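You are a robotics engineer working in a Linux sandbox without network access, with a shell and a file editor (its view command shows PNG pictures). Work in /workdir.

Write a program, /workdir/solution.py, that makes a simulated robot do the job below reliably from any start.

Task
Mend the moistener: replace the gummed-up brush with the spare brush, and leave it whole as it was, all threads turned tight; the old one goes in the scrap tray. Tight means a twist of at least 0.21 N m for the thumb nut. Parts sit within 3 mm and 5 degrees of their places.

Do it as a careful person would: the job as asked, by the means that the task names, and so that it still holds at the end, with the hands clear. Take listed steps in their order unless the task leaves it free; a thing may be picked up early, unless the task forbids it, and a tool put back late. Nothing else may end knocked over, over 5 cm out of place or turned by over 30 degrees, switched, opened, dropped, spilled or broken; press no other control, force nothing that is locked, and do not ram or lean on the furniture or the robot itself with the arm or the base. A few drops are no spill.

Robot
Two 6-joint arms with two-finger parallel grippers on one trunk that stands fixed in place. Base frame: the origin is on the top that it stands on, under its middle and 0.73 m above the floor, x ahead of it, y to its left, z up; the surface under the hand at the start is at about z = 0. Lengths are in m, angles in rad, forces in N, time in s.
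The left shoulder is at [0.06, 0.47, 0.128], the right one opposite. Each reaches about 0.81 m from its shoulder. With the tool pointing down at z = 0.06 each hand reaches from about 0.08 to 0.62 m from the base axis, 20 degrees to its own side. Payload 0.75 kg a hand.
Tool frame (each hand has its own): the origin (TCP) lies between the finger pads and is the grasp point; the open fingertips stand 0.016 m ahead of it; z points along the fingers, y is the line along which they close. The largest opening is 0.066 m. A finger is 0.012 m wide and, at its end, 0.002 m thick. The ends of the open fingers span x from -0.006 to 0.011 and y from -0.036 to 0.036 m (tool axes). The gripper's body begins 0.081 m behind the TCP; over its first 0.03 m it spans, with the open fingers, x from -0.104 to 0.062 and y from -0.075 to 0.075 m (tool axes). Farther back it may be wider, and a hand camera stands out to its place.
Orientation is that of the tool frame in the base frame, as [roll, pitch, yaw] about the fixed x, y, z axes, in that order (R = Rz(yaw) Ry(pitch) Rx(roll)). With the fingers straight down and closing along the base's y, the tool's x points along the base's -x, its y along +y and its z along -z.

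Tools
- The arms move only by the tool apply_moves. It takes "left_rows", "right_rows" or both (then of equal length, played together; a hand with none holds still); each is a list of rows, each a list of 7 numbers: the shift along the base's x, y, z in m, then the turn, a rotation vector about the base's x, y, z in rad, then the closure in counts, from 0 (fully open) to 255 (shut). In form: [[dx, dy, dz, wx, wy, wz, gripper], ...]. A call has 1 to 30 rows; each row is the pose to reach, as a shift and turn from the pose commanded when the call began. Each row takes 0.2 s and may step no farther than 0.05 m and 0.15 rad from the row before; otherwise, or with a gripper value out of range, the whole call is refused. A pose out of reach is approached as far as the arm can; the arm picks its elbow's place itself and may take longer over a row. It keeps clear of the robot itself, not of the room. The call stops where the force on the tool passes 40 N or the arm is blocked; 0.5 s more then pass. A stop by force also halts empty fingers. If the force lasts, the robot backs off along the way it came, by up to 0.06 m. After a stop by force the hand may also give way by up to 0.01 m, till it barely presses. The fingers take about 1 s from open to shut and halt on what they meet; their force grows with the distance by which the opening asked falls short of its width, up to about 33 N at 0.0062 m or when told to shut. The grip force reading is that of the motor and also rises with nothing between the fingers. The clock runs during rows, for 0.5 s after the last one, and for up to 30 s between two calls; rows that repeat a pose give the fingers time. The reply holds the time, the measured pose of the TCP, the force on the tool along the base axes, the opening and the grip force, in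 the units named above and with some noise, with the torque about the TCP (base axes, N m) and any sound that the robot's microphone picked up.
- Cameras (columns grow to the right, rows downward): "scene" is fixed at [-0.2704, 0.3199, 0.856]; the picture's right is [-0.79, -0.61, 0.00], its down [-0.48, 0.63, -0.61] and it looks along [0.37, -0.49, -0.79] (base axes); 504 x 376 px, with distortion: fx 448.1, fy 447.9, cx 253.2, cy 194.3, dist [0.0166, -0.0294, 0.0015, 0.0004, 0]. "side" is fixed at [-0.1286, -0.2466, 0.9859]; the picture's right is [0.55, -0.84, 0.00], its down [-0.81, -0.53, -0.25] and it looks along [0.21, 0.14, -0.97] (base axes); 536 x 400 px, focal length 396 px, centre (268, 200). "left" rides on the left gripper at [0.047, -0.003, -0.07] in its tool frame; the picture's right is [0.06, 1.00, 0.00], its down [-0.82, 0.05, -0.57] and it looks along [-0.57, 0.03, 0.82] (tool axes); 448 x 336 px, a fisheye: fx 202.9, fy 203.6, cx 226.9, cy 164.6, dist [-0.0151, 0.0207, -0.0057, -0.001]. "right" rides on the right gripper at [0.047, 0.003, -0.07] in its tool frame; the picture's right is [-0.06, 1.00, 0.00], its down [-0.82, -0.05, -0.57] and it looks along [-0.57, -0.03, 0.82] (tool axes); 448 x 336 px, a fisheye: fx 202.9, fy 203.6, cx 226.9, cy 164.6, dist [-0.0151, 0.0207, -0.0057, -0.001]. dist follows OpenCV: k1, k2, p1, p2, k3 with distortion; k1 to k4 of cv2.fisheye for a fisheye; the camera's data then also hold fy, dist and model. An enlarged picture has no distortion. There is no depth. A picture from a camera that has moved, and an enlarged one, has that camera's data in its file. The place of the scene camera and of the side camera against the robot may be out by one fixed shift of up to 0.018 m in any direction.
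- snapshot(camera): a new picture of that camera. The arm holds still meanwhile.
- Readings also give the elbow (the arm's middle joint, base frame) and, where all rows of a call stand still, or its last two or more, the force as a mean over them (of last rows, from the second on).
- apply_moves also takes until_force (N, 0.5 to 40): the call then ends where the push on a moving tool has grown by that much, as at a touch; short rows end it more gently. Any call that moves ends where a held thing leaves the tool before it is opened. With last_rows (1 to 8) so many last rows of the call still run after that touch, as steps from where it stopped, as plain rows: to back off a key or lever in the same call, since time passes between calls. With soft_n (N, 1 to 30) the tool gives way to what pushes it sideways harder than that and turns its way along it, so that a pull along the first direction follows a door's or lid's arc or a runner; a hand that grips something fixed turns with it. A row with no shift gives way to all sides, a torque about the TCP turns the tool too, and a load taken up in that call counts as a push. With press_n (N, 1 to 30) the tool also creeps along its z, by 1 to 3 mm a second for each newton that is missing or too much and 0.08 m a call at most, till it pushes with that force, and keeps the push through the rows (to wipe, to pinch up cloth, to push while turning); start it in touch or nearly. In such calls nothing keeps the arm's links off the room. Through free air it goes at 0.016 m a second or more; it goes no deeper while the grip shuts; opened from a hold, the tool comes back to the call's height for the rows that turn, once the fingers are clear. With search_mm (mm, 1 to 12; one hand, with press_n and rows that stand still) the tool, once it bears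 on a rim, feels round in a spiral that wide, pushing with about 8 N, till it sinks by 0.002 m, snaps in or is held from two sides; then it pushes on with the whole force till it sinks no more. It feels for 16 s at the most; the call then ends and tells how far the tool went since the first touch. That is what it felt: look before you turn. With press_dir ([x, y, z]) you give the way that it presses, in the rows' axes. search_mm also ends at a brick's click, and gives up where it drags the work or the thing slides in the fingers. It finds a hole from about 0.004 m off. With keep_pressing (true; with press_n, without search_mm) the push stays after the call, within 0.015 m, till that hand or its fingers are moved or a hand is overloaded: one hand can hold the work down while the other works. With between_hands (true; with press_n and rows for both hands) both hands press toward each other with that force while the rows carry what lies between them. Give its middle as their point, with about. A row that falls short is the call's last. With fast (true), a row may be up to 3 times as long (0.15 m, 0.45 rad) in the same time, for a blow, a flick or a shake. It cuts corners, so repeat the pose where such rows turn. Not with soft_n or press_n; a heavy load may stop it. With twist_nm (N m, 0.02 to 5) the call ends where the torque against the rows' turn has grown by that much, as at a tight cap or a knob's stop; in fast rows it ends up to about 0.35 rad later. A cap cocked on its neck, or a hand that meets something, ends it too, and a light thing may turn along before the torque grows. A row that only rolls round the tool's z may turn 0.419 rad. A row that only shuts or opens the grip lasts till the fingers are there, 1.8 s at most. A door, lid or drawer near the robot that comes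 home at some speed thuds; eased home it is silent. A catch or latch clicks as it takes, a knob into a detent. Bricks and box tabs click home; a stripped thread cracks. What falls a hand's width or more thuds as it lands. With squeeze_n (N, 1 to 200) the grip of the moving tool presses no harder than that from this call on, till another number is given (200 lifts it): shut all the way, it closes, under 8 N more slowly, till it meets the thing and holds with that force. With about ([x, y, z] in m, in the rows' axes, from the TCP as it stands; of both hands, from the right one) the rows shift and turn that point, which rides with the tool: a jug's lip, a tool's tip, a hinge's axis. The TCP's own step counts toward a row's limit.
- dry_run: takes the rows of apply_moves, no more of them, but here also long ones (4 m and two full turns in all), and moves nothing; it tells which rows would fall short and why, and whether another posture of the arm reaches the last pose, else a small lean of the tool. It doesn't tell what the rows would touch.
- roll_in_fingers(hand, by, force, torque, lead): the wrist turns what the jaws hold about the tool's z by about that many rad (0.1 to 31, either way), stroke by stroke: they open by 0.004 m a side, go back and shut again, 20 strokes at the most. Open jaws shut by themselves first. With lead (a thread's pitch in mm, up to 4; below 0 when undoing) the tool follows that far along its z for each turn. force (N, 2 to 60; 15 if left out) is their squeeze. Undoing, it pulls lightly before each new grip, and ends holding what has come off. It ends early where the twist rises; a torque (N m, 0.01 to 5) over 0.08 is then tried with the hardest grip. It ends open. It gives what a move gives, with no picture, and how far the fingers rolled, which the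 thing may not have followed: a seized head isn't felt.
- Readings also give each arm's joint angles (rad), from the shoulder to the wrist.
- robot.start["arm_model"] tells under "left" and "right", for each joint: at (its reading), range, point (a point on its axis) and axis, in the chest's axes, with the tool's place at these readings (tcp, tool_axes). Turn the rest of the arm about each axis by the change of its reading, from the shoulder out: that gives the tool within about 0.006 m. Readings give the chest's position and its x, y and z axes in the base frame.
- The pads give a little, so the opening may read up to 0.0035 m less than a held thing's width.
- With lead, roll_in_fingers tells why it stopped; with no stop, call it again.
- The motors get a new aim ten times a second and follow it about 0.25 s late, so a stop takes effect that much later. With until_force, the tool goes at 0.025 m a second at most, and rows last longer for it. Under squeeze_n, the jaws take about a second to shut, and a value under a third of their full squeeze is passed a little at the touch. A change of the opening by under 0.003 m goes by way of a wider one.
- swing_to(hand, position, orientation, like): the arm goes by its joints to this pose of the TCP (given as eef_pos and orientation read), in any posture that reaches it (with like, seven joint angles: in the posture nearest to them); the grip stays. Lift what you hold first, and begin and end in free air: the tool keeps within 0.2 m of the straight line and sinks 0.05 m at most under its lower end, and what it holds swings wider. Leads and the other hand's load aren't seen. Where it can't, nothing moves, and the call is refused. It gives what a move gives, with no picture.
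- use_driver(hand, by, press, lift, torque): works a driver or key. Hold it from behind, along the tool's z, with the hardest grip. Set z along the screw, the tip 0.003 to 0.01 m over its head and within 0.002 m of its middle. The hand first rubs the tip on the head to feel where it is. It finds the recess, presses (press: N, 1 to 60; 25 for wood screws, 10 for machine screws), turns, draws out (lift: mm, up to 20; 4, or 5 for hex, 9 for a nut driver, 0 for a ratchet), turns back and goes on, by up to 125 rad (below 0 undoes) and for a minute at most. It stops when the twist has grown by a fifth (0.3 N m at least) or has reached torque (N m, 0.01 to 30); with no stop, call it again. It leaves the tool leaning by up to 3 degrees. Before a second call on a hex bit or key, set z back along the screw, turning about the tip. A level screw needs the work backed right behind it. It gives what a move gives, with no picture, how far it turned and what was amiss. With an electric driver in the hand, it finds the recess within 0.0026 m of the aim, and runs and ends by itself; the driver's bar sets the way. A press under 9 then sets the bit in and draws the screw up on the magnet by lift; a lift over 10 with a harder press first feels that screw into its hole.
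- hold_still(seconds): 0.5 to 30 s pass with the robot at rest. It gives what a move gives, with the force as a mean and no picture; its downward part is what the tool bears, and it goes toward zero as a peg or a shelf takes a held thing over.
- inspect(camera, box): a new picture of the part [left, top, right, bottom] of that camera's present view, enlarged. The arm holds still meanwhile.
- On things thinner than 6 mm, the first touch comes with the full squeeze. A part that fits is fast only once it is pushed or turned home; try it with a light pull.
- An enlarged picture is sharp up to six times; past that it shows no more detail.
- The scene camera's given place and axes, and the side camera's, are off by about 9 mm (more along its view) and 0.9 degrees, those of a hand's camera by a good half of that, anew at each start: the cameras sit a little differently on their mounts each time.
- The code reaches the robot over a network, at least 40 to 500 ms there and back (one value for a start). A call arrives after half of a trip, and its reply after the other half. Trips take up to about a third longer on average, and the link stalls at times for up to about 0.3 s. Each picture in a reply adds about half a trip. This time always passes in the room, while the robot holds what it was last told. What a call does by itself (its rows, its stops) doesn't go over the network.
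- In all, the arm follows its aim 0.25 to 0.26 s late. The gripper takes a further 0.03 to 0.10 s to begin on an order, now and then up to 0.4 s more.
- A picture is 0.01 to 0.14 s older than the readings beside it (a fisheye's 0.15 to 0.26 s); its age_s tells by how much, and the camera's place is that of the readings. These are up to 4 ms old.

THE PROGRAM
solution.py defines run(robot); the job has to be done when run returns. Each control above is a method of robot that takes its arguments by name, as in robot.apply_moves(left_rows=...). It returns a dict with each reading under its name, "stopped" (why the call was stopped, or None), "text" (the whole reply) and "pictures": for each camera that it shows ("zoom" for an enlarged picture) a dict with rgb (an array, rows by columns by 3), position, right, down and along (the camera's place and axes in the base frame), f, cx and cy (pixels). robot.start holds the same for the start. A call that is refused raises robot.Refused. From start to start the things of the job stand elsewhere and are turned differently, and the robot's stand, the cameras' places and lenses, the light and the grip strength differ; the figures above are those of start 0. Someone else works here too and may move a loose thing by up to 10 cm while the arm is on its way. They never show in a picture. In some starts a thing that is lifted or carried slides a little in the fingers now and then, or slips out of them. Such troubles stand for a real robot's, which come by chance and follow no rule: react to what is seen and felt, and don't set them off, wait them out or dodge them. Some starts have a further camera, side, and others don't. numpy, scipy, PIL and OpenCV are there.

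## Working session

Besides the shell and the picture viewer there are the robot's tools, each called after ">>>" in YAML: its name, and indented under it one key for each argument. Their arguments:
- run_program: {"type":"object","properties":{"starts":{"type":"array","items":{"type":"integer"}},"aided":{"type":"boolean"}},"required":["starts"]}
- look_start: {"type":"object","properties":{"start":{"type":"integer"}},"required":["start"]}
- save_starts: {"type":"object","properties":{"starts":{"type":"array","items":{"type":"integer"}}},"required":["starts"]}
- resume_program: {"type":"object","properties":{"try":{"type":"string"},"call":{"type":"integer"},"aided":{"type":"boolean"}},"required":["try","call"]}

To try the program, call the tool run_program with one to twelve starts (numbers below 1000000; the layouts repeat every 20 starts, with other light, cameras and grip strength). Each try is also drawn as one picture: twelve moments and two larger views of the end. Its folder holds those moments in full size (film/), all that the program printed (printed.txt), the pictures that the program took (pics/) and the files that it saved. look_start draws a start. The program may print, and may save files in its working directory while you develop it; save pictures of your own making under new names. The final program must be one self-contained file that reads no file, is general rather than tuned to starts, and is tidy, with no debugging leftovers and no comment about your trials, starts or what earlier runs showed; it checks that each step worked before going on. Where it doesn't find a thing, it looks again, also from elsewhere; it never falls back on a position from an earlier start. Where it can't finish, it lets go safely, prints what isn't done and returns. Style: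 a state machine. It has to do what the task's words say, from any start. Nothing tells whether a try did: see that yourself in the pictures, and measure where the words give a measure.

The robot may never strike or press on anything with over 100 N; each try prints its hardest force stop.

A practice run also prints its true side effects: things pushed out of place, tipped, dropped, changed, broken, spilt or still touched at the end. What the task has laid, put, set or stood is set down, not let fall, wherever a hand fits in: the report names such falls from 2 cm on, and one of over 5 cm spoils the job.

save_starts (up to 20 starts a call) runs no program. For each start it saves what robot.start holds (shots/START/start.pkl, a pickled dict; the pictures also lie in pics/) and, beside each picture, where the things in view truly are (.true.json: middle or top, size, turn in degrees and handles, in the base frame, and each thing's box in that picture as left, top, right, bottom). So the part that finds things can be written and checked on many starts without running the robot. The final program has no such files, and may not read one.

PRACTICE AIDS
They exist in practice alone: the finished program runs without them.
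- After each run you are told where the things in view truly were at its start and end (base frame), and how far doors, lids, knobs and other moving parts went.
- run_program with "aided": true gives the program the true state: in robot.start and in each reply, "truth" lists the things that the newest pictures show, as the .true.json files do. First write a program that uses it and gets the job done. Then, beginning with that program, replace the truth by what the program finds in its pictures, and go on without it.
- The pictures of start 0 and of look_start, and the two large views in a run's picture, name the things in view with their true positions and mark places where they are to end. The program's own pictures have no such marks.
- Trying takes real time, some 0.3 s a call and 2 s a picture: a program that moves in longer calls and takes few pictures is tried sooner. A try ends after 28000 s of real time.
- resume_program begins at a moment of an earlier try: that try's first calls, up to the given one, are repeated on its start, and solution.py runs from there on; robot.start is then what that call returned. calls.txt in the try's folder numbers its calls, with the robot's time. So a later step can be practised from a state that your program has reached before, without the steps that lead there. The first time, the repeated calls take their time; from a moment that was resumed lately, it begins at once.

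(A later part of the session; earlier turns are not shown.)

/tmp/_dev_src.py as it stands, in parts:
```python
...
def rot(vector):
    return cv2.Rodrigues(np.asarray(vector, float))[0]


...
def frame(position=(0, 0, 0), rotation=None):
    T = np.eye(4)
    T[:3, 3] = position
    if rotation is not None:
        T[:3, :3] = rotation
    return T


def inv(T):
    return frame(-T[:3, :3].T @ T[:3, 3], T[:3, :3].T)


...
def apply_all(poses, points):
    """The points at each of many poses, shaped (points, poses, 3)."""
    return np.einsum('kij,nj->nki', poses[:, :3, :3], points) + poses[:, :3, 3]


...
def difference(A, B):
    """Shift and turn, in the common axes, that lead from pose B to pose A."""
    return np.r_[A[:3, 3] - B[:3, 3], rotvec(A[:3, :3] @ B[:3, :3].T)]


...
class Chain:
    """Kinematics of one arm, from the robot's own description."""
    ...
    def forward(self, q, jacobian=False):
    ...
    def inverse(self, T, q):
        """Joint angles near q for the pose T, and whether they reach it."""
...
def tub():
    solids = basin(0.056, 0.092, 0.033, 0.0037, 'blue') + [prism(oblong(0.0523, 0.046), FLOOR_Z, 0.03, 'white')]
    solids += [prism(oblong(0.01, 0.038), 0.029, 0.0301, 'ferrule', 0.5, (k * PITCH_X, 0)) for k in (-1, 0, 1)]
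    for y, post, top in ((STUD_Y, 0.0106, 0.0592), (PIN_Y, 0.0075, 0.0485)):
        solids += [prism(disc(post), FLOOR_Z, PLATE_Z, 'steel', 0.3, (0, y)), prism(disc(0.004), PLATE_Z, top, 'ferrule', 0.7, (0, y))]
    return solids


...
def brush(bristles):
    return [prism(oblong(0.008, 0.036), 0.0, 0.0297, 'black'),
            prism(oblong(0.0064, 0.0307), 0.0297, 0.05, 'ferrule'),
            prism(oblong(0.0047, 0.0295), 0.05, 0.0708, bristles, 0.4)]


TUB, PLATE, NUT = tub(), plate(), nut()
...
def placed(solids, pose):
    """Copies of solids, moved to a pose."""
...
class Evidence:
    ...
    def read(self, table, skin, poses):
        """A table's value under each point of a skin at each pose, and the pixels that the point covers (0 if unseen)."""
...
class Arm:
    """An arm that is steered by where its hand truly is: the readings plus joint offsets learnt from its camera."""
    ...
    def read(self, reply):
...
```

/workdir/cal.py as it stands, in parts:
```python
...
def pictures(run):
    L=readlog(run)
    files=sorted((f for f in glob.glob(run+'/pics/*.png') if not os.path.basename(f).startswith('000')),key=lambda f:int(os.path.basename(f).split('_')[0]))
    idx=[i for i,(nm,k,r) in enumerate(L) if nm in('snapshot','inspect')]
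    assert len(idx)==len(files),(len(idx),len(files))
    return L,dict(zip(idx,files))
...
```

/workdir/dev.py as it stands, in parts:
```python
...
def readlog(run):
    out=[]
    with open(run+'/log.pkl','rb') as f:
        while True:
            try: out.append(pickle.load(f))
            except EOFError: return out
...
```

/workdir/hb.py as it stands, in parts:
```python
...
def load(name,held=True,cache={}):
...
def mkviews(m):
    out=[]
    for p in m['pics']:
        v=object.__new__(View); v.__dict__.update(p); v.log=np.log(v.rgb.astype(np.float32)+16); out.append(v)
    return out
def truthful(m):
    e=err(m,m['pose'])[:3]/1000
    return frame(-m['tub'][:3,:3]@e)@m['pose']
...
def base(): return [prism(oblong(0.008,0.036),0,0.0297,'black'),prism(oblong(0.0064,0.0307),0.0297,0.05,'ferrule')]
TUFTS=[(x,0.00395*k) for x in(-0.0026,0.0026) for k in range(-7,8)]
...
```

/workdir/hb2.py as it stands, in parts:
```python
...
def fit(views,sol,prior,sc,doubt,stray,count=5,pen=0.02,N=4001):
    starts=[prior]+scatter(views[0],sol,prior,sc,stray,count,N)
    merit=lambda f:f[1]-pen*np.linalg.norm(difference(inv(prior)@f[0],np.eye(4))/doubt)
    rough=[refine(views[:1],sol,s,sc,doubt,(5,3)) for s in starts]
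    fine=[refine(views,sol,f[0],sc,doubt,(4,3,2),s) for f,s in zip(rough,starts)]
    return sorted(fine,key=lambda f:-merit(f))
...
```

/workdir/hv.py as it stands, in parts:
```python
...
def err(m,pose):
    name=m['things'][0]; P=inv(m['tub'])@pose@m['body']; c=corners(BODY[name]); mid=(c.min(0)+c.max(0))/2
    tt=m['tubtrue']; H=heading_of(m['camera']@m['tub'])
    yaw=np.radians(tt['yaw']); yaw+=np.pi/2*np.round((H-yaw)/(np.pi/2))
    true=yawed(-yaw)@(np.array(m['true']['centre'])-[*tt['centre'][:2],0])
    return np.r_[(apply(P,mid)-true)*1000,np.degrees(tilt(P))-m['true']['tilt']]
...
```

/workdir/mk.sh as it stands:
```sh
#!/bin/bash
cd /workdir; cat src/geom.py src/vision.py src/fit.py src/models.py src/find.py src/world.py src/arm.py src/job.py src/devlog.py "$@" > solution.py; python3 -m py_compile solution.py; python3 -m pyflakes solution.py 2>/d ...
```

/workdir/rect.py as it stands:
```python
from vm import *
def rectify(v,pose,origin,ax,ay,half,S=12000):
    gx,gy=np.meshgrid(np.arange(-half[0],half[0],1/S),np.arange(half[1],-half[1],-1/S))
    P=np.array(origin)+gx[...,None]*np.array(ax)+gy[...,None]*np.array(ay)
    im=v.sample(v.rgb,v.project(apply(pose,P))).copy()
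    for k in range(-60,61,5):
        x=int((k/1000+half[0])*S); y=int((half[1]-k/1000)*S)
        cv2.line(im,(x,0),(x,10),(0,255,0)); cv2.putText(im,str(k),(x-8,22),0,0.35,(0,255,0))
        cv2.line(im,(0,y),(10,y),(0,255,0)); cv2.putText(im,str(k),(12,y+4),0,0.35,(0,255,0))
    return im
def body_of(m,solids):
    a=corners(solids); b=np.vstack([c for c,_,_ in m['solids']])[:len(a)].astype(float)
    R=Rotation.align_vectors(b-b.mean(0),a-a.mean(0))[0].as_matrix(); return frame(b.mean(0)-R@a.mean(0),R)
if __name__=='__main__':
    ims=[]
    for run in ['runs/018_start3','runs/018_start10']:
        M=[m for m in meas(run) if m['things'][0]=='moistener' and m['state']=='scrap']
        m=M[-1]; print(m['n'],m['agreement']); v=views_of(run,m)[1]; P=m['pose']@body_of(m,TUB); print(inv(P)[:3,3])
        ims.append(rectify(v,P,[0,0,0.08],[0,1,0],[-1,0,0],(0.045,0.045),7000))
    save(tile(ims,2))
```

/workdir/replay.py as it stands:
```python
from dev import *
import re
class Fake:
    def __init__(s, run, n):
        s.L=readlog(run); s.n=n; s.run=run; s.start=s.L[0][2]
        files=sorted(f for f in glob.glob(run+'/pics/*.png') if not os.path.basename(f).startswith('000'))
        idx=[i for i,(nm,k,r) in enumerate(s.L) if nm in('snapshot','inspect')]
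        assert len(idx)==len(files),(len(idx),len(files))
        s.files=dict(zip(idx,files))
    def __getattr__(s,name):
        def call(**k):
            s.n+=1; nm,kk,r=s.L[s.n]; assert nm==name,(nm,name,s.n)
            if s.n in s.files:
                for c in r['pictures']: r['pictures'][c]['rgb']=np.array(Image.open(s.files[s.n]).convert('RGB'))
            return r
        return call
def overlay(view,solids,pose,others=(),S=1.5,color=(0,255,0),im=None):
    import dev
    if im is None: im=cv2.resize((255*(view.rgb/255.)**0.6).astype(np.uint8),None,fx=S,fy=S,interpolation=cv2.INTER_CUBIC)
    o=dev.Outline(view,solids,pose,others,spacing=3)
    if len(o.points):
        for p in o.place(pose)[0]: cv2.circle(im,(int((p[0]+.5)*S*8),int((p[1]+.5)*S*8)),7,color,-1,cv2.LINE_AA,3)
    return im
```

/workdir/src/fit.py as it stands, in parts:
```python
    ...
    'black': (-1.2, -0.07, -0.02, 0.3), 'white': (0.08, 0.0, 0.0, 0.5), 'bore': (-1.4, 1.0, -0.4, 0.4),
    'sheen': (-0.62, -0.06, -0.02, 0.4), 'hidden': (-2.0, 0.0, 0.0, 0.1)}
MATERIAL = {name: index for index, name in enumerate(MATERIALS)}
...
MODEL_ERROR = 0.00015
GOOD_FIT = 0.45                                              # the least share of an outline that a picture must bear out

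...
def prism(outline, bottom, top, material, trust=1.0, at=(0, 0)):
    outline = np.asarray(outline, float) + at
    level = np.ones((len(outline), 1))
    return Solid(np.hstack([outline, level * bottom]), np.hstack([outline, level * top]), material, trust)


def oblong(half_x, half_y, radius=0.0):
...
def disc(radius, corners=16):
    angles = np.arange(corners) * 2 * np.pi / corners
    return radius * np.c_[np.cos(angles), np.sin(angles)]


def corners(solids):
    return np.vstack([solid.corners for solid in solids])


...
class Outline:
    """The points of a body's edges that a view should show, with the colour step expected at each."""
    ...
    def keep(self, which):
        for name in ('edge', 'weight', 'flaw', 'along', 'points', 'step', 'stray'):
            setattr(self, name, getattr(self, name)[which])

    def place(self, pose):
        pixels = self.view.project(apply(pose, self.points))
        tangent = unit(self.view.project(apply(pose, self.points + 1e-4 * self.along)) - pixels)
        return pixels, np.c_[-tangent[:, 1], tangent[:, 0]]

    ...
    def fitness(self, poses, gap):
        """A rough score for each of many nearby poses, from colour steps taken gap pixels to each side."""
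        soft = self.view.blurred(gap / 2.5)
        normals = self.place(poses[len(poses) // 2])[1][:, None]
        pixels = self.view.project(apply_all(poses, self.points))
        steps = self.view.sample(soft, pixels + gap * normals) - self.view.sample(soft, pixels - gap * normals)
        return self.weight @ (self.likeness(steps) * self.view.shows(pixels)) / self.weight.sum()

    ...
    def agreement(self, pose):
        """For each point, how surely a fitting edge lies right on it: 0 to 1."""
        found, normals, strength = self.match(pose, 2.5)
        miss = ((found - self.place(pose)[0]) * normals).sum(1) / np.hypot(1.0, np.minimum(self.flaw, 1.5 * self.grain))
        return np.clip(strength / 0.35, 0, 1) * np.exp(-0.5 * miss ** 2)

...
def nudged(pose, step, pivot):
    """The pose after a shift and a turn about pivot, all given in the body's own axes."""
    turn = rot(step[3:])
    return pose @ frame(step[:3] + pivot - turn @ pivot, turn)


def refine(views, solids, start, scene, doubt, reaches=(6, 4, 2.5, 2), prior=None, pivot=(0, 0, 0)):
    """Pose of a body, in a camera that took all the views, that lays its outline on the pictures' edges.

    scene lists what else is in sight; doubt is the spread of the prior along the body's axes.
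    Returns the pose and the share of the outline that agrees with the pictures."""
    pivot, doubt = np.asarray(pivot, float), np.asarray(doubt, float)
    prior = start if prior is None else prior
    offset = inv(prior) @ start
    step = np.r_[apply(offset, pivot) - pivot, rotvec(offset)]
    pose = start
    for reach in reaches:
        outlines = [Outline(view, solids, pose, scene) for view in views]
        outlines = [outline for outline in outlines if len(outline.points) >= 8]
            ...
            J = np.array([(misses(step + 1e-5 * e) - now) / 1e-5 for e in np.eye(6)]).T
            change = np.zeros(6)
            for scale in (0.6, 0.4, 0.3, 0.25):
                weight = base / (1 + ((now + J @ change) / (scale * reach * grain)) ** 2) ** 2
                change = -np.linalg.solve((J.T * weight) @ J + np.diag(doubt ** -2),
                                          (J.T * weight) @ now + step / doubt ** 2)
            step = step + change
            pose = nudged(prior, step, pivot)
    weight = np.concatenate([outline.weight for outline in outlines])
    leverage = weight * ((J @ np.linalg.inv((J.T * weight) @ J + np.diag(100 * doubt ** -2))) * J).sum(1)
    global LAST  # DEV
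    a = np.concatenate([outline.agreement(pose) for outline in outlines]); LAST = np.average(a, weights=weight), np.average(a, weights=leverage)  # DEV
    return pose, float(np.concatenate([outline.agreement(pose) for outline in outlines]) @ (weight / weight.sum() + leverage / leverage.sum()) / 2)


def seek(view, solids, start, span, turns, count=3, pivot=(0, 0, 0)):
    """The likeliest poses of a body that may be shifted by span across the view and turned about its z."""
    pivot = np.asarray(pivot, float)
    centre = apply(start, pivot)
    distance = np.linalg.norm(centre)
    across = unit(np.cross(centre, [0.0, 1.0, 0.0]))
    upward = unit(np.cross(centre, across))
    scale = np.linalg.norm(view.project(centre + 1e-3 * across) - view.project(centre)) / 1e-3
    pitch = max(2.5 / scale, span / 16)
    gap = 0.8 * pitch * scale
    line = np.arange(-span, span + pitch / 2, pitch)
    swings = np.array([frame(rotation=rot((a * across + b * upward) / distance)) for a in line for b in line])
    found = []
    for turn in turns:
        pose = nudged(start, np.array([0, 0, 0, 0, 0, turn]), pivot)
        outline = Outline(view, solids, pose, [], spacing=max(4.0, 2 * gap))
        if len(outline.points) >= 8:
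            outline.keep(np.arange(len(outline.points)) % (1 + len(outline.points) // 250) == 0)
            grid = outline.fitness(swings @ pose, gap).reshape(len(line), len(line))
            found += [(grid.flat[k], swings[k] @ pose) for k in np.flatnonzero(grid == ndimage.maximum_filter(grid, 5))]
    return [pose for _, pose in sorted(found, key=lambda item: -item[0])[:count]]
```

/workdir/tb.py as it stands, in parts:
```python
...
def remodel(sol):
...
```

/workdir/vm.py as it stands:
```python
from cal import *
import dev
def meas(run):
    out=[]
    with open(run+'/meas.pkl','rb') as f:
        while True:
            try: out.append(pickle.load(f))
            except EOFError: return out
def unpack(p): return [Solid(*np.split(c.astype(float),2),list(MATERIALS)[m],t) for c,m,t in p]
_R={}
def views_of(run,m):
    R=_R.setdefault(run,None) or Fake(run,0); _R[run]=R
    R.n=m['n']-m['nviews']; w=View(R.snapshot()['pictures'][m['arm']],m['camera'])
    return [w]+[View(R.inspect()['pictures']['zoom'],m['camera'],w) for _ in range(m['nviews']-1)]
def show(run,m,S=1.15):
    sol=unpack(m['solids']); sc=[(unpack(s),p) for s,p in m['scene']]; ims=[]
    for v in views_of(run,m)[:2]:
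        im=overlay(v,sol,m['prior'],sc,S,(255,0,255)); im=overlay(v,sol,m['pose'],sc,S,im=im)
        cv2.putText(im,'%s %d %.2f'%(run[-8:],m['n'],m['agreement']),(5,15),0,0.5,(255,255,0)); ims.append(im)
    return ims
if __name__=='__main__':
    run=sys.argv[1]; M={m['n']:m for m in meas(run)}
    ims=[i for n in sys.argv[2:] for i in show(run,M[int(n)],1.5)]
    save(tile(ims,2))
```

```bash
cd /workdir && cat > tb2.py <<'E'
import pickle,numpy as np
O=sum((pickle.load(open(f'/tmp/tb{i}.pkl','rb')) for i in (0,1)),[]); print(len(O))
best=[];alt=[];rows=[]
for run,n,a,F in O:
    b=max(F,key=lambda f:sum(f[0])); best.append(b[0]+(np.linalg.norm(b[2][:3]),))
    o=[f for f in F if np.linalg.norm((f[1]-b[1])[:3])>2]
    if o: c=max(o,key=lambda f:sum(f[0])); alt.append(np.subtract(b[0],c[0]))
    if np.linalg.norm(b[1][:3])>1.8: rows.append((run[5:],n,round(a,2),np.round(F[0][0],2),np.round(b[0],2),b[1][:3].round(1),b[2][:3].round(1)))
print('best',np.percentile(best,[0,2,10,50,90,98],axis=0).round(2).T); print('margin',np.percentile(alt,[0,2,10,50],axis=0).round(2).T)
print(len(rows)); [print(*r) for r in rows[:30]]
E
python3 tb2.py
```

```text
302
best [[0.4  0.55 0.65 0.78 0.85 0.87]
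 [0.36 0.5  0.62 0.76 0.84 0.86]
 [0.1  0.23 0.42 1.01 2.95 6.17]]
margin [[-0.03  0.04  0.13  0.35]
 [-0.04  0.04  0.2   0.39]]
15
017_start2 266 0.62 [0.62 0.53] [0.75 0.68] [0.1 3.8 0.5] [0.5 5.3 1. ]
020_start5 328 0.56 [0.55 0.51] [0.77 0.7 ] [-0.1 -6.  -1.2] [-1.4 -5.2 -1.2]
020_start5 383 0.65 [0.65 0.59] [0.74 0.68] [0.3 6.  0.6] [3.8 8.8 1.3]
020_start5 399 0.54 [0.52 0.47] [0.79 0.72] [-3.6 -0.4 -1. ] [-3.8 -3.3 -1.3]
020_start5 419 0.69 [0.68 0.62] [0.83 0.81] [0.  3.7 0.2] [-1.   7.1  0.8]
020_start5 437 0.42 [0.41 0.38] [0.78 0.69] [-2.6 -4.9  4.5] [-3.  -4.5 -1.7]
020_start5 474 0.46 [0.44 0.36] [0.53 0.36] [-0.3 -8.2 -1.3] [-2.4 -7.  -5.5]
020_start5 509 0.38 [0.38 0.35] [0.65 0.56] [-2.6 -7.8  4.1] [-3.6 -8.1 -1.2]
020_start5 725 0.63 [0.56 0.48] [0.78 0.68] [-0.9  1.7 -7.2] [-1.7  2.3 -5.5]
020_start7 423 0.84 [0.81 0.75] [0.85 0.77] [ 0.2  0.1 -2.6] [ 0.9 -0.  -1.4]
017_start15 321 0.73 [0.71 0.7 ] [0.76 0.75] [-0.3 -1.2  3. ] [-2.3 -4.3 -0.8]
017_start6 346 0.79 [0.77 0.67] [0.77 0.67] [-0.   1.6  1. ] [ 0.7  0.3 -0.3]
020_start10 347 0.81 [0.8  0.74] [0.8  0.74] [-0.1 -2.  -0.9] [ 0.1 -1.8  0.6]
020_start2 396 0.59 [0.79 0.73] [0.79 0.73] [ 1.6 -1.5 -2.7] [ 0.  -1.  -2.1]
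020_start2 409 0.67 [0.52 0.39] [0.68 0.57] [3.8 0.7 1.8] [4.3 0.7 2.4]
```

```bash
cd /workdir && cat > t11.py <<'E'
from cal import *
run=sys.argv[1]; L=readlog(run); name=sys.argv[2]; lastj=None
for i in range(int(sys.argv[3]),int(sys.argv[4])):
    nm,k,r=L[i]
    if nm=='inspect': continue
    arm=[a for a in('left','right') if a+'_rows' in k or k.get('camera')==a][0]
    t=[t for t in r.get('truth') or [] if name in t['name']]
    if nm=='snapshot': print(i,'snap',r['t'],r['pictures'][arm].get('age_s'),t and t[0]['centre']); continue
    j=np.array(r[arm+'_joint angles'])[[0,1,3,4,5,6]]
    if t: print(i,r['t'],((np.array(t[0]['centre'])-r[arm+'_eef_pos'])*1000).round().astype(int),t[0]['tilt'],(np.array(r[arm+'_eef_pos'])*1000).round().astype(int),None if lastj is None else ((j-lastj)*1000).round().astype(int),r[arm+'_force'])
    lastj=j
E
python3 t11.py runs/020_start5 spare 344 402
```

```text
344 541.4 [ -6  -8 -12] 6 [241  59 142] None [-4.7, -17.2, -5.7]
345 542.5 [ -5  -8 -11] 5 [242  56 133] [ -4 -21  69   0 -35   5] [0.4, 6.0, -3.7]Traceback (most recent call last):
  File "/workdir/t11.py", line 8, in <module>
    if nm=='snapshot': print(i,'snap',r['t'],r['pictures'][arm].get('age_s'),t and t[0]['centre']); continue
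                                      ~^^^^^
KeyError: 't'
```

```bash
cd /workdir && sed -i "s/print(i,'snap',r\['t'\],/print(i,'snap',/" t11.py && python3 t11.py runs/020_start5 spare 344 402
```

```text
344 541.4 [ -6  -8 -12] 6 [241  59 142] None [-4.7, -17.2, -5.7]
345 542.5 [ -5  -8 -11] 5 [242  56 133] [ -4 -21  69   0 -35   5] [0.4, 6.0, -3.7]
346 snap 0.202 [0.237, 0.048, 0.124]
348 snap 0.218 [0.237, 0.048, 0.124]
350 545.6 [ -5  -8 -11] 6 [244  56 141] [  0   0 -27  -7  16  -3] [-3.8, -11.3, -2.4]
351 546.5 [ -6  -9 -12] 4 [246  57 134] [ -1  45 -63 -10  35 -14] [-4.8, -13.7, -3.1]
352 547.8 [ -6  -8 -11] 4 [244  56 135] [ 1  2 -7 10 10  8] [4.7, 13.4, 2.0]
353 548.8 [ -6  -8 -12] 4 [245  57 134] [  2  -5  12  -7 -10   2] [5.4, 15.3, 2.7]
354 549.7 [ -6  -8 -11] 4 [245  58 130] [  0  -9  31   0 -27   0] [4.8, 15.5, 3.6]
355 550.7 [ -6  -8 -10] 4 [245  58 118] [  0 -12  63   2 -40   2] [5.5, 20.4, 2.8]
356 551.6 [ -5  -8 -11] 4 [245  60 115] [  0   7  -2   0 -12   0] [1.3, 1.8, 3.2]
357 552.5 [ -5  -8 -11] 4 [244  60 112] [ 2 -2 16  0 -9 -2] [5.2, 13.4, 3.3]
358 553.6 [ -6  -7 -11] 5 [245  61 109] [  0  -2  12   0 -19   0] [4.2, 16.7, 2.3]
359 554.5 [ -6  -8 -11] 5 [246  62 103] [ -2  -5  28   2 -24   9] [0.9, 7.3, 4.1]
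360 555.5 [ -6  -7 -12] 4 [246  61  94] [  0   7  19   0 -16  -5] [-0.3, 4.2, 3.5]
361 556.5 [ -6  -8 -11] 4 [247  62  91] [-2  9 -5  0 -5 -7] [0.8, 6.1, 2.5]
362 snap 0.191 [0.241, 0.055, 0.08]
364 snap 0.209 [0.241, 0.055, 0.079]
366 559.5 [ -6  -8 -11] 5 [248  62  95] [  0 -16  14  -6  -6   3] [7.7, 23.3, 2.9]
367 560.6 [ -5  -8 -11] 4 [246  59  96] [  0 -14  26   2  -3   9] [6.1, 20.0, 1.0]
368 561.5 [ -6  -7 -11] 4 [246  59  96] [ 0  0 -1  4 -2 -5] [0.0, 0.7, 0.9]
369 562.5 [ -6  -7 -11] 4 [247  59  97] [  0  16 -34  -6  25  -9] [-6.8, -21.0, -4.9]
370 563.5 [ -6  -8 -11] 4 [247  60  95] [ 0  0  7  2 -9  7] [-1.1, -0.7, -1.4]
371 564.4 [ -6  -7 -11] 4 [247  59  86] [  0  -6  41   0 -32   2] [7.1, 22.5, 2.7]
372 565.4 [ -6  -7 -11] 4 [247  60  83] [  0  -1  12   0 -15   0] [6.1, 18.4, 1.7]
373 566.4 [ -6  -7 -11] 4 [247  60  78] [ 2 10  0 -2 -4  1] [0.3, -1.2, 3.3]
374 567.5 [ -6  -6 -11] 4 [246  60  75] [  2  -9  24   0 -19   2] [3.6, 14.2, 12.7]
375 568.4 [ -6  -7 -11] 4 [246  63  75] [ -2   7 -12   9  -2  -3] [-8.1, -20.5, -2.5]
376 569.4 [ -6  -7 -11] 5 [246  63  74] [  0  -7  14   0 -12  -2] [1.1, 14.9, 16.7]
377 570.3 [ -6  -7 -11] 5 [246  63  74] [ 0  2 -5  0  4  0] [-8.3, -18.1, -0.3]
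378 snap 0.199 [0.24, 0.056, 0.063]
380 572.7 [ -6  -7 -11] 5 [250  62  90] [ -5   7 -65  -5  54  -2] [-1.8, -5.0, -5.7]
381 575.1 [ -6  -8 -10] 4 [245  56 137] [   5   40 -237   -9  213  -10] [-0.3, -0.6, -1.3]
382 snap 0.199 [0.239, 0.047, 0.127]
384 snap 0.191 [0.239, 0.047, 0.127]
386 578.1 [ -6  -9 -11] 4 [245  54 143] [  0  12 -44  -2  33  -4] [1.0, 5.3, 1.6]
387 579.0 [ -5  -9 -11] 4 [246  53 144] [  0   4  -9  -7   7 -12] [-1.8, -1.7, -3.9]
388 580.0 [ -7 -11 -13] 3 [246  53 134] [ -2 -26  84   9 -47  11] [5.0, 16.3, 1.3]
389 580.9 [-5 -7 -7] 5 [247  54 142] [  0  24 -75  -7  35  -2] [-3.2, -10.5, -2.0]
390 582.0 [ -6  -9 -11] 3 [247  53 135] [  0   0  25   0 -11   0] [-1.3, -4.7, -0.9]
391 583.1 [ -6  -9 -12] 4 [247  56 133] [  0  -2  12   5 -19  -4] [0.2, 0.5, -4.4]
392 584.0 [ -6 -11 -15] 3 [247  56 126] [  0 -43 106  -1 -68  13] [4.9, 13.8, 0.9]
393 585.0 [-5 -6 -7] 5 [250  61 125] [   0   66 -124   -6   52  -13] [0.5, 1.4, 2.1]
394 586.0 [ -6 -10 -14] 3 [248  58 116] [  0 -21  72   4 -31   4] [5.4, 17.3, 0.7]
395 587.1 [ -5  -8 -11] 3 [248  57 108] [  0 -33  91   2 -56   3] [2.5, 9.4, -3.1]
396 588.3 [ -6  -8 -12] 5 [250  62 110] [  0   9 -21   0 -12  -1] [-7.4, -19.6, -4.3]
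397 589.4 [ -6  -8 -12] 3 [249  58  96] [  0  -9  63   0 -30   1] [-6.1, -16.9, -2.7]
398 snap 0.194 [0.243, 0.05, 0.084]
400 snap 0.193 [0.243, 0.05, 0.084]
```

```bash
cd /workdir && cat > t12.py <<'E'
from cal import *
for run in sorted(glob.glob('runs/01[678]_*')+glob.glob('runs/020_*')):
    L=readlog(run); R=type('R',(),dict(start=L[0][2])); out=[]; P=[]
    for name in('left','right'):
        arm=Arm(R,name)
        for i,(nm,k,r) in enumerate(L):
            if nm=='apply_moves' and name+'_rows' in k:
                T=frame(r[name+'_eef_pos'],Rotation.from_euler('xyz',r[name+'_orientation']).as_matrix()); g=np.array(r[name+'_joint angles'])[Chain.JOINTS]
                q,f=arm.chain.inverse(T,g); d=difference(T,arm.chain.forward(g)); P.append(np.r_[np.linalg.norm(d[:3]),np.linalg.norm(d[3:]),abs(q-g).max()])
                if not f or abs(q-g).max()>0.02: out.append((i,name[0],f,round(abs(q-g).max(),3)))
    print(run[5:],(np.max(P,0)*1000).round(1),len(out),[o[0] for o in out[:8]])
E
python3 t12.py | cut -c1-150
```

```text
016_start0 [1.2 3.8 3.3] 0 []
016_start15 [0.9 4.3 4.2] 0 []
016_start4 [1.2 3.6 3.5] 0 []
017_start1 [1.2 3.7 5. ] 0 []
017_start14 [1.  3.8 4.7] 0 []
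017_start15 [ 1.4  4.  10.9] 0 []
017_start2 [1.2 4.1 5.8] 0 []
017_start6 [1.1 3.6 4.1] 0 []
017_start7 [1.  3.8 3.9] 0 []
018_start10 [1.1 3.4 6.7] 0 []
018_start11 [1.2 3.7 3.9] 0 []
018_start12 [1.3 3.8 4.8] 0 []
018_start13 [1.1 3.9 4. ] 0 []
018_start16 [1.2 3.7 4.6] 0 []
018_start17 [1.2 3.8 4.3] 0 []
018_start18 [1.4 4.  5.1] 0 []
018_start19 [1.1 3.9 4.9] 0 []
018_start3 [1.1 3.3 3.9] 0 []
018_start5 [1.3 3.5 5.9] 0 []
018_start8 [1.1 3.4 5.2] 0 []
018_start9 [1.  3.6 3.5] 0 []
020_start0 [1.1 4.  4.5] 0 []
020_start1 [1.1 3.3 2.7] 0 []
020_start10 [1.3 4.3 5.1] 0 []
020_start11 [1.3 3.6 4.6] 0 []
020_start2 [1.3 4.  3.9] 0 []
020_start3 [1.1 3.8 3.8] 0 []
020_start4 [1.2 3.7 4. ] 0 []
020_start5 [ 1.3  3.7 53.1] 7 [471, 472, 481, 482, 485, 558, 561]
020_start6 [1.3 4.3 3.5] 0 []
020_start7 [1.1 3.8 4.7] 0 []
020_start8 [1.1 3.5 3.3] 0 []
020_start9 [1.1 4.2 3.6] 0 []
```

```bash
cd /workdir && cat > t13.py <<'E'
from tb import *
from rect import body_of
run=sys.argv[1]; L=readlog(run); R=type('R',(),dict(start=L[0][2]))
for m in meas(run):
    if m['things'][0]=='moistener' and int(sys.argv[2])<=m['n']<=int(sys.argv[3]):
        V=views_of(run,m); sol=remodel(unpack(m['solids'])); sc=[(unpack(s),p) for s,p in m['scene']]; prior=m['prior']; doubt=m['doubt']
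        F=[refine(V,sol,refine(V[:1],sol,s,sc,doubt,(5,3))[0],sc,doubt,(4,3,2),s) for s in [prior]+seek(V[0],sol,prior,0.015,(0,),4)]
        p,a=max(F,key=lambda f:f[1]); B=body_of(m,TUB); tub=m['camera']@prior@B; cam=tub@inv(p@B)
        arm=Arm(R,m['arm']); r=[r for nm,k,r in L[:m['n']] if nm=='apply_moves' and m['arm']+'_rows' in k][-1]; arm.read(r)
        print(m['n'],round(a,2),'true-read',(difference(cam,arm.camera)*1000).round(0),'belief-read',(difference(m['camera'],arm.camera)*1000).round(0),arm.joints.round(2))
E
python3 t13.py runs/020_start5 320 440
```

```text
328 0.74 true-read [ -5. -13. -10.  71.  79. -64.] belief-read [ -6. -15. -10.  51.  81. -68.] [ 1.27  0.85  0.68 -0.1   1.63 -0.38]
347 0.83 true-read [ -4. -12.  -8.  49.  77. -55.] belief-read [ -2. -10.  -9.  49.  77. -50.] [ 1.27  0.88  0.49 -0.1   1.81 -0.36]
363 0.78 true-read [ -5. -11. -11.  50.  79. -62.] belief-read [ -5. -14.  -8.  50.  80. -63.] [ 1.27  0.92  0.56 -0.11  1.71 -0.38]
383 0.75 true-read [ -2.  -9. -10.  26.  87. -52.] belief-read [ -1.  -5. -10.  49.  75. -44.] [ 1.28  0.95  0.35 -0.12  1.9  -0.38]
399 0.75 true-read [ -6. -13. -11.  62.  66. -64.] belief-read [ -8. -15. -12.  53.  80. -67.] [ 1.27  0.93  0.52 -0.13  1.75 -0.38]
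419 0.82 true-read [ -5. -10. -10.  31.  73. -53.] belief-read [ -5.  -6. -10.  49.  76. -48.] [ 1.27  0.95  0.37 -0.12  1.89 -0.39]
437 0.72 true-read [ -6. -15. -11.  76.  71. -63.] belief-read [ -7. -16. -12.  50.  80. -66.] [ 1.27  0.94  0.53 -0.12  1.74 -0.38]
```

```bash
cd /workdir && rm -f /tmp/cases_* && cat > hb4.py <<'E'
from hb2 import *
C=load('spare brush'); rng=np.random.default_rng(1)
C=[m for m in C if not any(k in m['run'] for k in('020_start5','017_start2')) and not('020_start6' in m['run'] and m['n']>330)][::2]
trust,pen,count=float(sys.argv[1]),float(sys.argv[2]),int(sys.argv[3])
model=brush('cream')+[prism(disc(0.0016,8),0.0717,0.072,'tip',trust,at) for at in TUFTS]
doubt=np.array([0.004,0.001,0.005,0.012,0.05,0.015]); E=[];A=[];G=[];bad=[];t=time.time()
for m in C:
    sol=placed(model,m['body']); sc=[(unpack(s),p) for s,p in m['scene']]
    st=nudged(truthful(m),rng.uniform(-1,1,6)*[0.005,0,0.006,0,0.05,0],np.zeros(3))
    F=fit(mkviews(m),sol,st,sc,doubt,np.array([0.01,0,0.011,0,0.12,0]),count,pen)
    e=err(m,F[0][0]); E.append(e); A.append(F[0][1]); o=[a for p,a in F if abs(err(m,p)-e)[:3].max()>2.5]
    if o: G.append(F[0][1]-max(o))
    if abs(e[:3]).max()>3: bad.append((m['run'][5:],m['n'],[(round(a,2),err(m,p).round().astype(int).tolist()) for p,a in F[:3]]))
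E=np.array(E); med=np.median(E,0); print(sys.argv[1:],len(C),'median',med.round(1),'p90',np.percentile(abs(E-med),90,axis=0).round(1),'agr',np.percentile(A,[2,10,50]).round(2),'margin',np.percentile(G,[5,25,50]).round(2),'%.2fs'%((time.time()-t)/len(C)))
print(len(bad)); [print(b) for b in bad[:6]]
E
python3 -c "
from hb import *
load('spare brush')"; (python3 hb4.py 0.6 0.015 6 > /tmp/a.txt &  python3 hb4.py 0.3 0.015 6 >/tmp/b.txt; wait); cat /tmp/a.txt /tmp/b.txt
```

```text
['0.6', '0.015', '6'] 51 median [-0.2  0.5 -0.3  0.3] p90 [1.  2.4 1.4 1.3] agr [0.58 0.66 0.72] margin [-0.    0.03  0.05] 2.24s
4
('017_start14', 291, [(0.72, [1, 4, -1, 2]), (0.72, [1, -1, -1, 1]), (0.7, [1, 5, 1, 0])])
('018_start12', 260, [(0.7, [0, 9, -1, 0]), (0.69, [0, 8, -1, 0]), (0.69, [0, 8, -2, 0])])
('018_start5', 286, [(0.71, [-1, -4, -1, 0]), (0.62, [-1, -6, -2, 0]), (0.61, [-1, -7, -4, 3])])
('020_start2', 283, [(0.71, [1, 5, 1, 0]), (0.71, [1, 5, 1, 0]), (0.6, [1, 3, 2, 3])])
['0.3', '0.015', '6'] 51 median [-0.2  0.3 -0.5  0.3] p90 [1.  1.4 1.5 1.3] agr [0.63 0.69 0.75] margin [0.   0.03 0.06] 2.19s
3
('018_start5', 286, [(0.71, [-1, -3, -1, 0]), (0.63, [-1, -5, -2, 1]), (0.58, [-1, -4, -6, 2])])
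('020_start2', 283, [(0.71, [1, 5, 1, 0]), (0.7, [1, -1, 1, 1]), (0.64, [1, 2, 2, 2])])
('020_start6', 306, [(0.7, [-1, 5, -1, 2]), (0.64, [-1, 1, 1, -1]), (0.59, [0, 8, -4, -3])])
```

```bash
cd /workdir && sed -i "s/for at in TUFTS\]/for at in TUFTS if abs(at[1])>float(sys.argv[4])]/" hb4.py; (python3 hb4.py 1.0 0.015 6 0.026 > /tmp/a.txt &  python3 hb4.py 0.6 0.015 6 0.026 >/tmp/b.txt; wait); cat /tmp/a.txt /tmp/b.txt
```

```text
['1.0', '0.015', '6', '0.026'] 51 median [-0.2  0.4 -0.7  0.7] p90 [1.  3.  4.  4.5] agr [0.54 0.59 0.67] margin [0.   0.02 0.04] 1.38s
15
('016_start0', 301, [(0.69, [0, 0, -5, 1]), (0.68, [0, 0, -5, 1]), (0.68, [0, 1, -1, 0])])
('017_start1', 263, [(0.54, [0, 3, -4, -1]), (0.54, [0, 3, -3, -1]), (0.54, [0, -1, 1, 5])])
('017_start14', 271, [(0.63, [1, 7, -3, 2]), (0.61, [1, 1, 1, 5]), (0.61, [0, 8, -3, 5])])
('017_start14', 291, [(0.67, [0, 6, 0, 1]), (0.63, [1, 5, 1, 1]), (0.63, [1, 5, 1, 1])])
('017_start7', 320, [(0.64, [-1, -3, -8, 6]), (0.63, [-1, 0, -4, 5]), (0.64, [-1, -3, -8, 6])])
('018_start10', 272, [(0.73, [0, 0, -5, 0]), (0.64, [0, -4, -4, 2]), (0.61, [0, -5, -8, 3])])
['0.6', '0.015', '6', '0.026'] 51 median [-0.2  0.4 -0.8  0.4] p90 [1.  4.5 3.4 4.6] agr [0.55 0.61 0.69] margin [-0.    0.02  0.05] 1.45s
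18
('016_start0', 301, [(0.71, [0, 0, -5, 1]), (0.71, [0, 0, -5, 1]), (0.69, [0, 1, -1, 0])])
('017_start1', 263, [(0.55, [0, 3, -3, -1]), (0.56, [0, -1, 1, 5]), (0.53, [0, 1, -1, 2])])
('017_start14', 271, [(0.62, [1, 7, -3, 2]), (0.62, [1, 7, -3, 2]), (0.61, [1, 1, 1, 5])])
('017_start14', 291, [(0.66, [1, 6, 1, 1]), (0.63, [1, 6, -3, 0]), (0.63, [1, 6, -3, 0])])
('017_start6', 259, [(0.67, [0, 6, -5, 0]), (0.67, [0, 6, -5, 0]), (0.66, [0, 6, -4, 5])])
('017_start7', 268, [(0.65, [0, 5, -3, -1]), (0.62, [0, 1, 0, 1]), (0.64, [0, 4, -2, 7])])
```

```bash
cd /workdir && python3 - <<'E'
s=open('src/fit.py').read()
a=s.index("    weight = np.concatenate([outline.weight"); b=s.index("def seek")
s=s[:a]+'''    weight = np.concatenate([outline.weight for outline in outlines])
    telling = weight * (weight > TEXTURE)
    leverage = telling * ((J @ np.linalg.inv((J.T * telling) @ J + np.diag(100 * doubt ** -2))) * J).sum(1) + 1e-12
    return pose, float(np.concatenate([outline.agreement(pose) for outline in outlines]) @ (weight / weight.sum() + leverage / leverage.sum()) / 2)


'''+s[b:]
s=s.replace("GOOD_FIT = 0.45 ","TEXTURE = 0.28                                               # the trust in edges that repeat, and so do not tell where a body is\nGOOD_FIT = 0.45 ")
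open('src/fit.py','w').write(s)
s=open('hb4.py').read()
s=s.replace("model=brush('cream')+","model=base()+[prism(oblong(0.0047,0.0295),0.05,0.0708,'cream',float(sys.argv[5]))]+")
open('hb4.py','w').write(s)
E
(python3 hb4.py 0.28 0.015 6 0 0.4 > /tmp/a.txt &  python3 hb4.py 0.28 0.015 6 0 0.8 >/tmp/b.txt; wait); cat /tmp/a.txt /tmp/b.txt
```

```text
['0.28', '0.015', '6', '0', '0.4'] 51 median [-0.3  0.2 -0.6  0.4] p90 [1.1 1.5 1.9 2.6] agr [0.61 0.64 0.69] margin [0.   0.03 0.08] 2.08s
6
('017_start7', 320, [(0.67, [-1, -4, -1, 1]), (0.65, [-1, 0, -3, 4]), (0.65, [-1, -4, -4, 5])])
('018_start19', 259, [(0.72, [-1, 1, -4, 2]), (0.71, [0, 1, -1, 0]), (0.71, [0, 1, -1, 0])])
('018_start19', 293, [(0.77, [0, 1, -4, 4]), (0.76, [0, 1, -1, 1]), (0.76, [0, 1, -1, 1])])
('018_start5', 286, [(0.66, [-1, -3, -1, 0]), (0.59, [-1, -3, -4, 1]), (0.59, [-1, -4, -3, 1])])
('018_start9', 259, [(0.68, [-1, 0, -5, 3]), (0.65, [-1, 0, -2, 0]), (0.64, [-1, 1, -3, 0])])
('020_start6', 306, [(0.61, [0, 9, -2, -2]), (0.59, [0, 8, -4, -3]), (0.58, [0, 8, -4, -3])])
['0.28', '0.015', '6', '0', '0.8'] 51 median [-0.2  0.2 -0.6  0.3] p90 [1.  2.1 2.5 3.8] agr [0.53 0.59 0.65] margin [0.01 0.03 0.06] 1.97s
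6
('017_start7', 320, [(0.63, [-1, 0, -3, 4]), (0.61, [-1, -4, -1, 1]), (0.6, [-1, 0, -1, 1])])
('018_start17', 270, [(0.72, [0, 0, -3, -2]), (0.68, [1, 0, 0, 0]), (0.68, [1, 0, 0, 0])])
('018_start19', 293, [(0.73, [0, 1, -4, 4]), (0.73, [0, 1, -4, 4]), (0.69, [0, 1, -1, 1])])
('018_start5', 286, [(0.65, [-1, -3, -1, 0]), (0.6, [-1, -4, -3, 1]), (0.56, [-1, -5, -2, 1])])
('018_start9', 259, [(0.66, [-1, 0, -5, 3]), (0.63, [-1, 0, -2, -1]), (0.61, [-1, 1, -3, 0])])
('020_start6', 306, [(0.59, [0, 8, -4, -3]), (0.59, [0, 8, -4, -3]), (0.58, [-1, 9, -2, -2])])
```

```bash
cd /workdir && python3 - <<'E'
s=open('src/fit.py').read()
s=s.replace('''    telling = weight * (weight > TEXTURE)
    leverage = telling * ((J @ np.linalg.inv((J.T * telling) @ J + np.diag(100 * doubt ** -2))) * J).sum(1) + 1e-12
    return pose, float(np.concatenate([outline.agreement(pose) for outline in outlines]) @ (weight / weight.sum() + leverage / leverage.sum()) / 2)
''','''    leverage = weight * ((J @ np.linalg.inv((J.T * weight) @ J + np.diag(100 * doubt ** -2))) * J).sum(1)
    agreement = np.concatenate([outline.agreement(pose) for outline in outlines])
    return pose, (np.average(agreement, weights=weight) + np.average(agreement, weights=leverage)) / 2
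''')
s=s.replace("TEXTURE = 0.28                                               # the trust in edges that repeat, and so do not tell where a body is\n","")
s=s.replace("Returns the pose and the share of the outline that agrees with the pictures.","Returns the pose and the share of the outline that agrees with the pictures, in which telling edges count more.")
s=s.replace("    'sheen': (-0.62","    'tuft': (0.1, 0.28, 0.065, 0.1), 'sheen': (-0.62")
s+='''

def scatter(view, solids, start, scene, stray, count=6, samples=4001):
    """The likeliest poses of a body that may have strayed so far along and about each of its axes."""
    outline, found = Outline(view, solids, start, scene), []
    if len(outline.points) >= 8:
        steps = np.random.default_rng(0).uniform(-1, 1, (samples, 6)) * stray
        steps[samples // 2] = 0.0
        poses = start @ np.array([frame(step[:3], rot(step[3:])) for step in steps])
        score, ends = outline.thinned().fitness(poses, 3.0), apply_all(poses, corners(solids[:3]))
        for _ in range(count):
            best = score.argmax()
            found.append(poses[best])
            score[np.linalg.norm(ends - ends[:, [best]], axis=-1).max(0) < 0.003] = -1.0
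    return found
'''
s=s.replace('''            outline.keep(np.arange(len(outline.points)) % (1 + len(outline.points) // 250) == 0)
            grid = outline.fitness(''','''            grid = outline.thinned().fitness(''')
s=s.replace('''    def place(self, pose):''','''    def thinned(self):
        self.keep(np.arange(len(self.points)) % (1 + len(self.points) // 250) == 0)
        return self

    def place(self, pose):''')
open('src/fit.py','w').write(s)
E
python3 vm.py runs/020_start8 260
```

```text
(no output)
```

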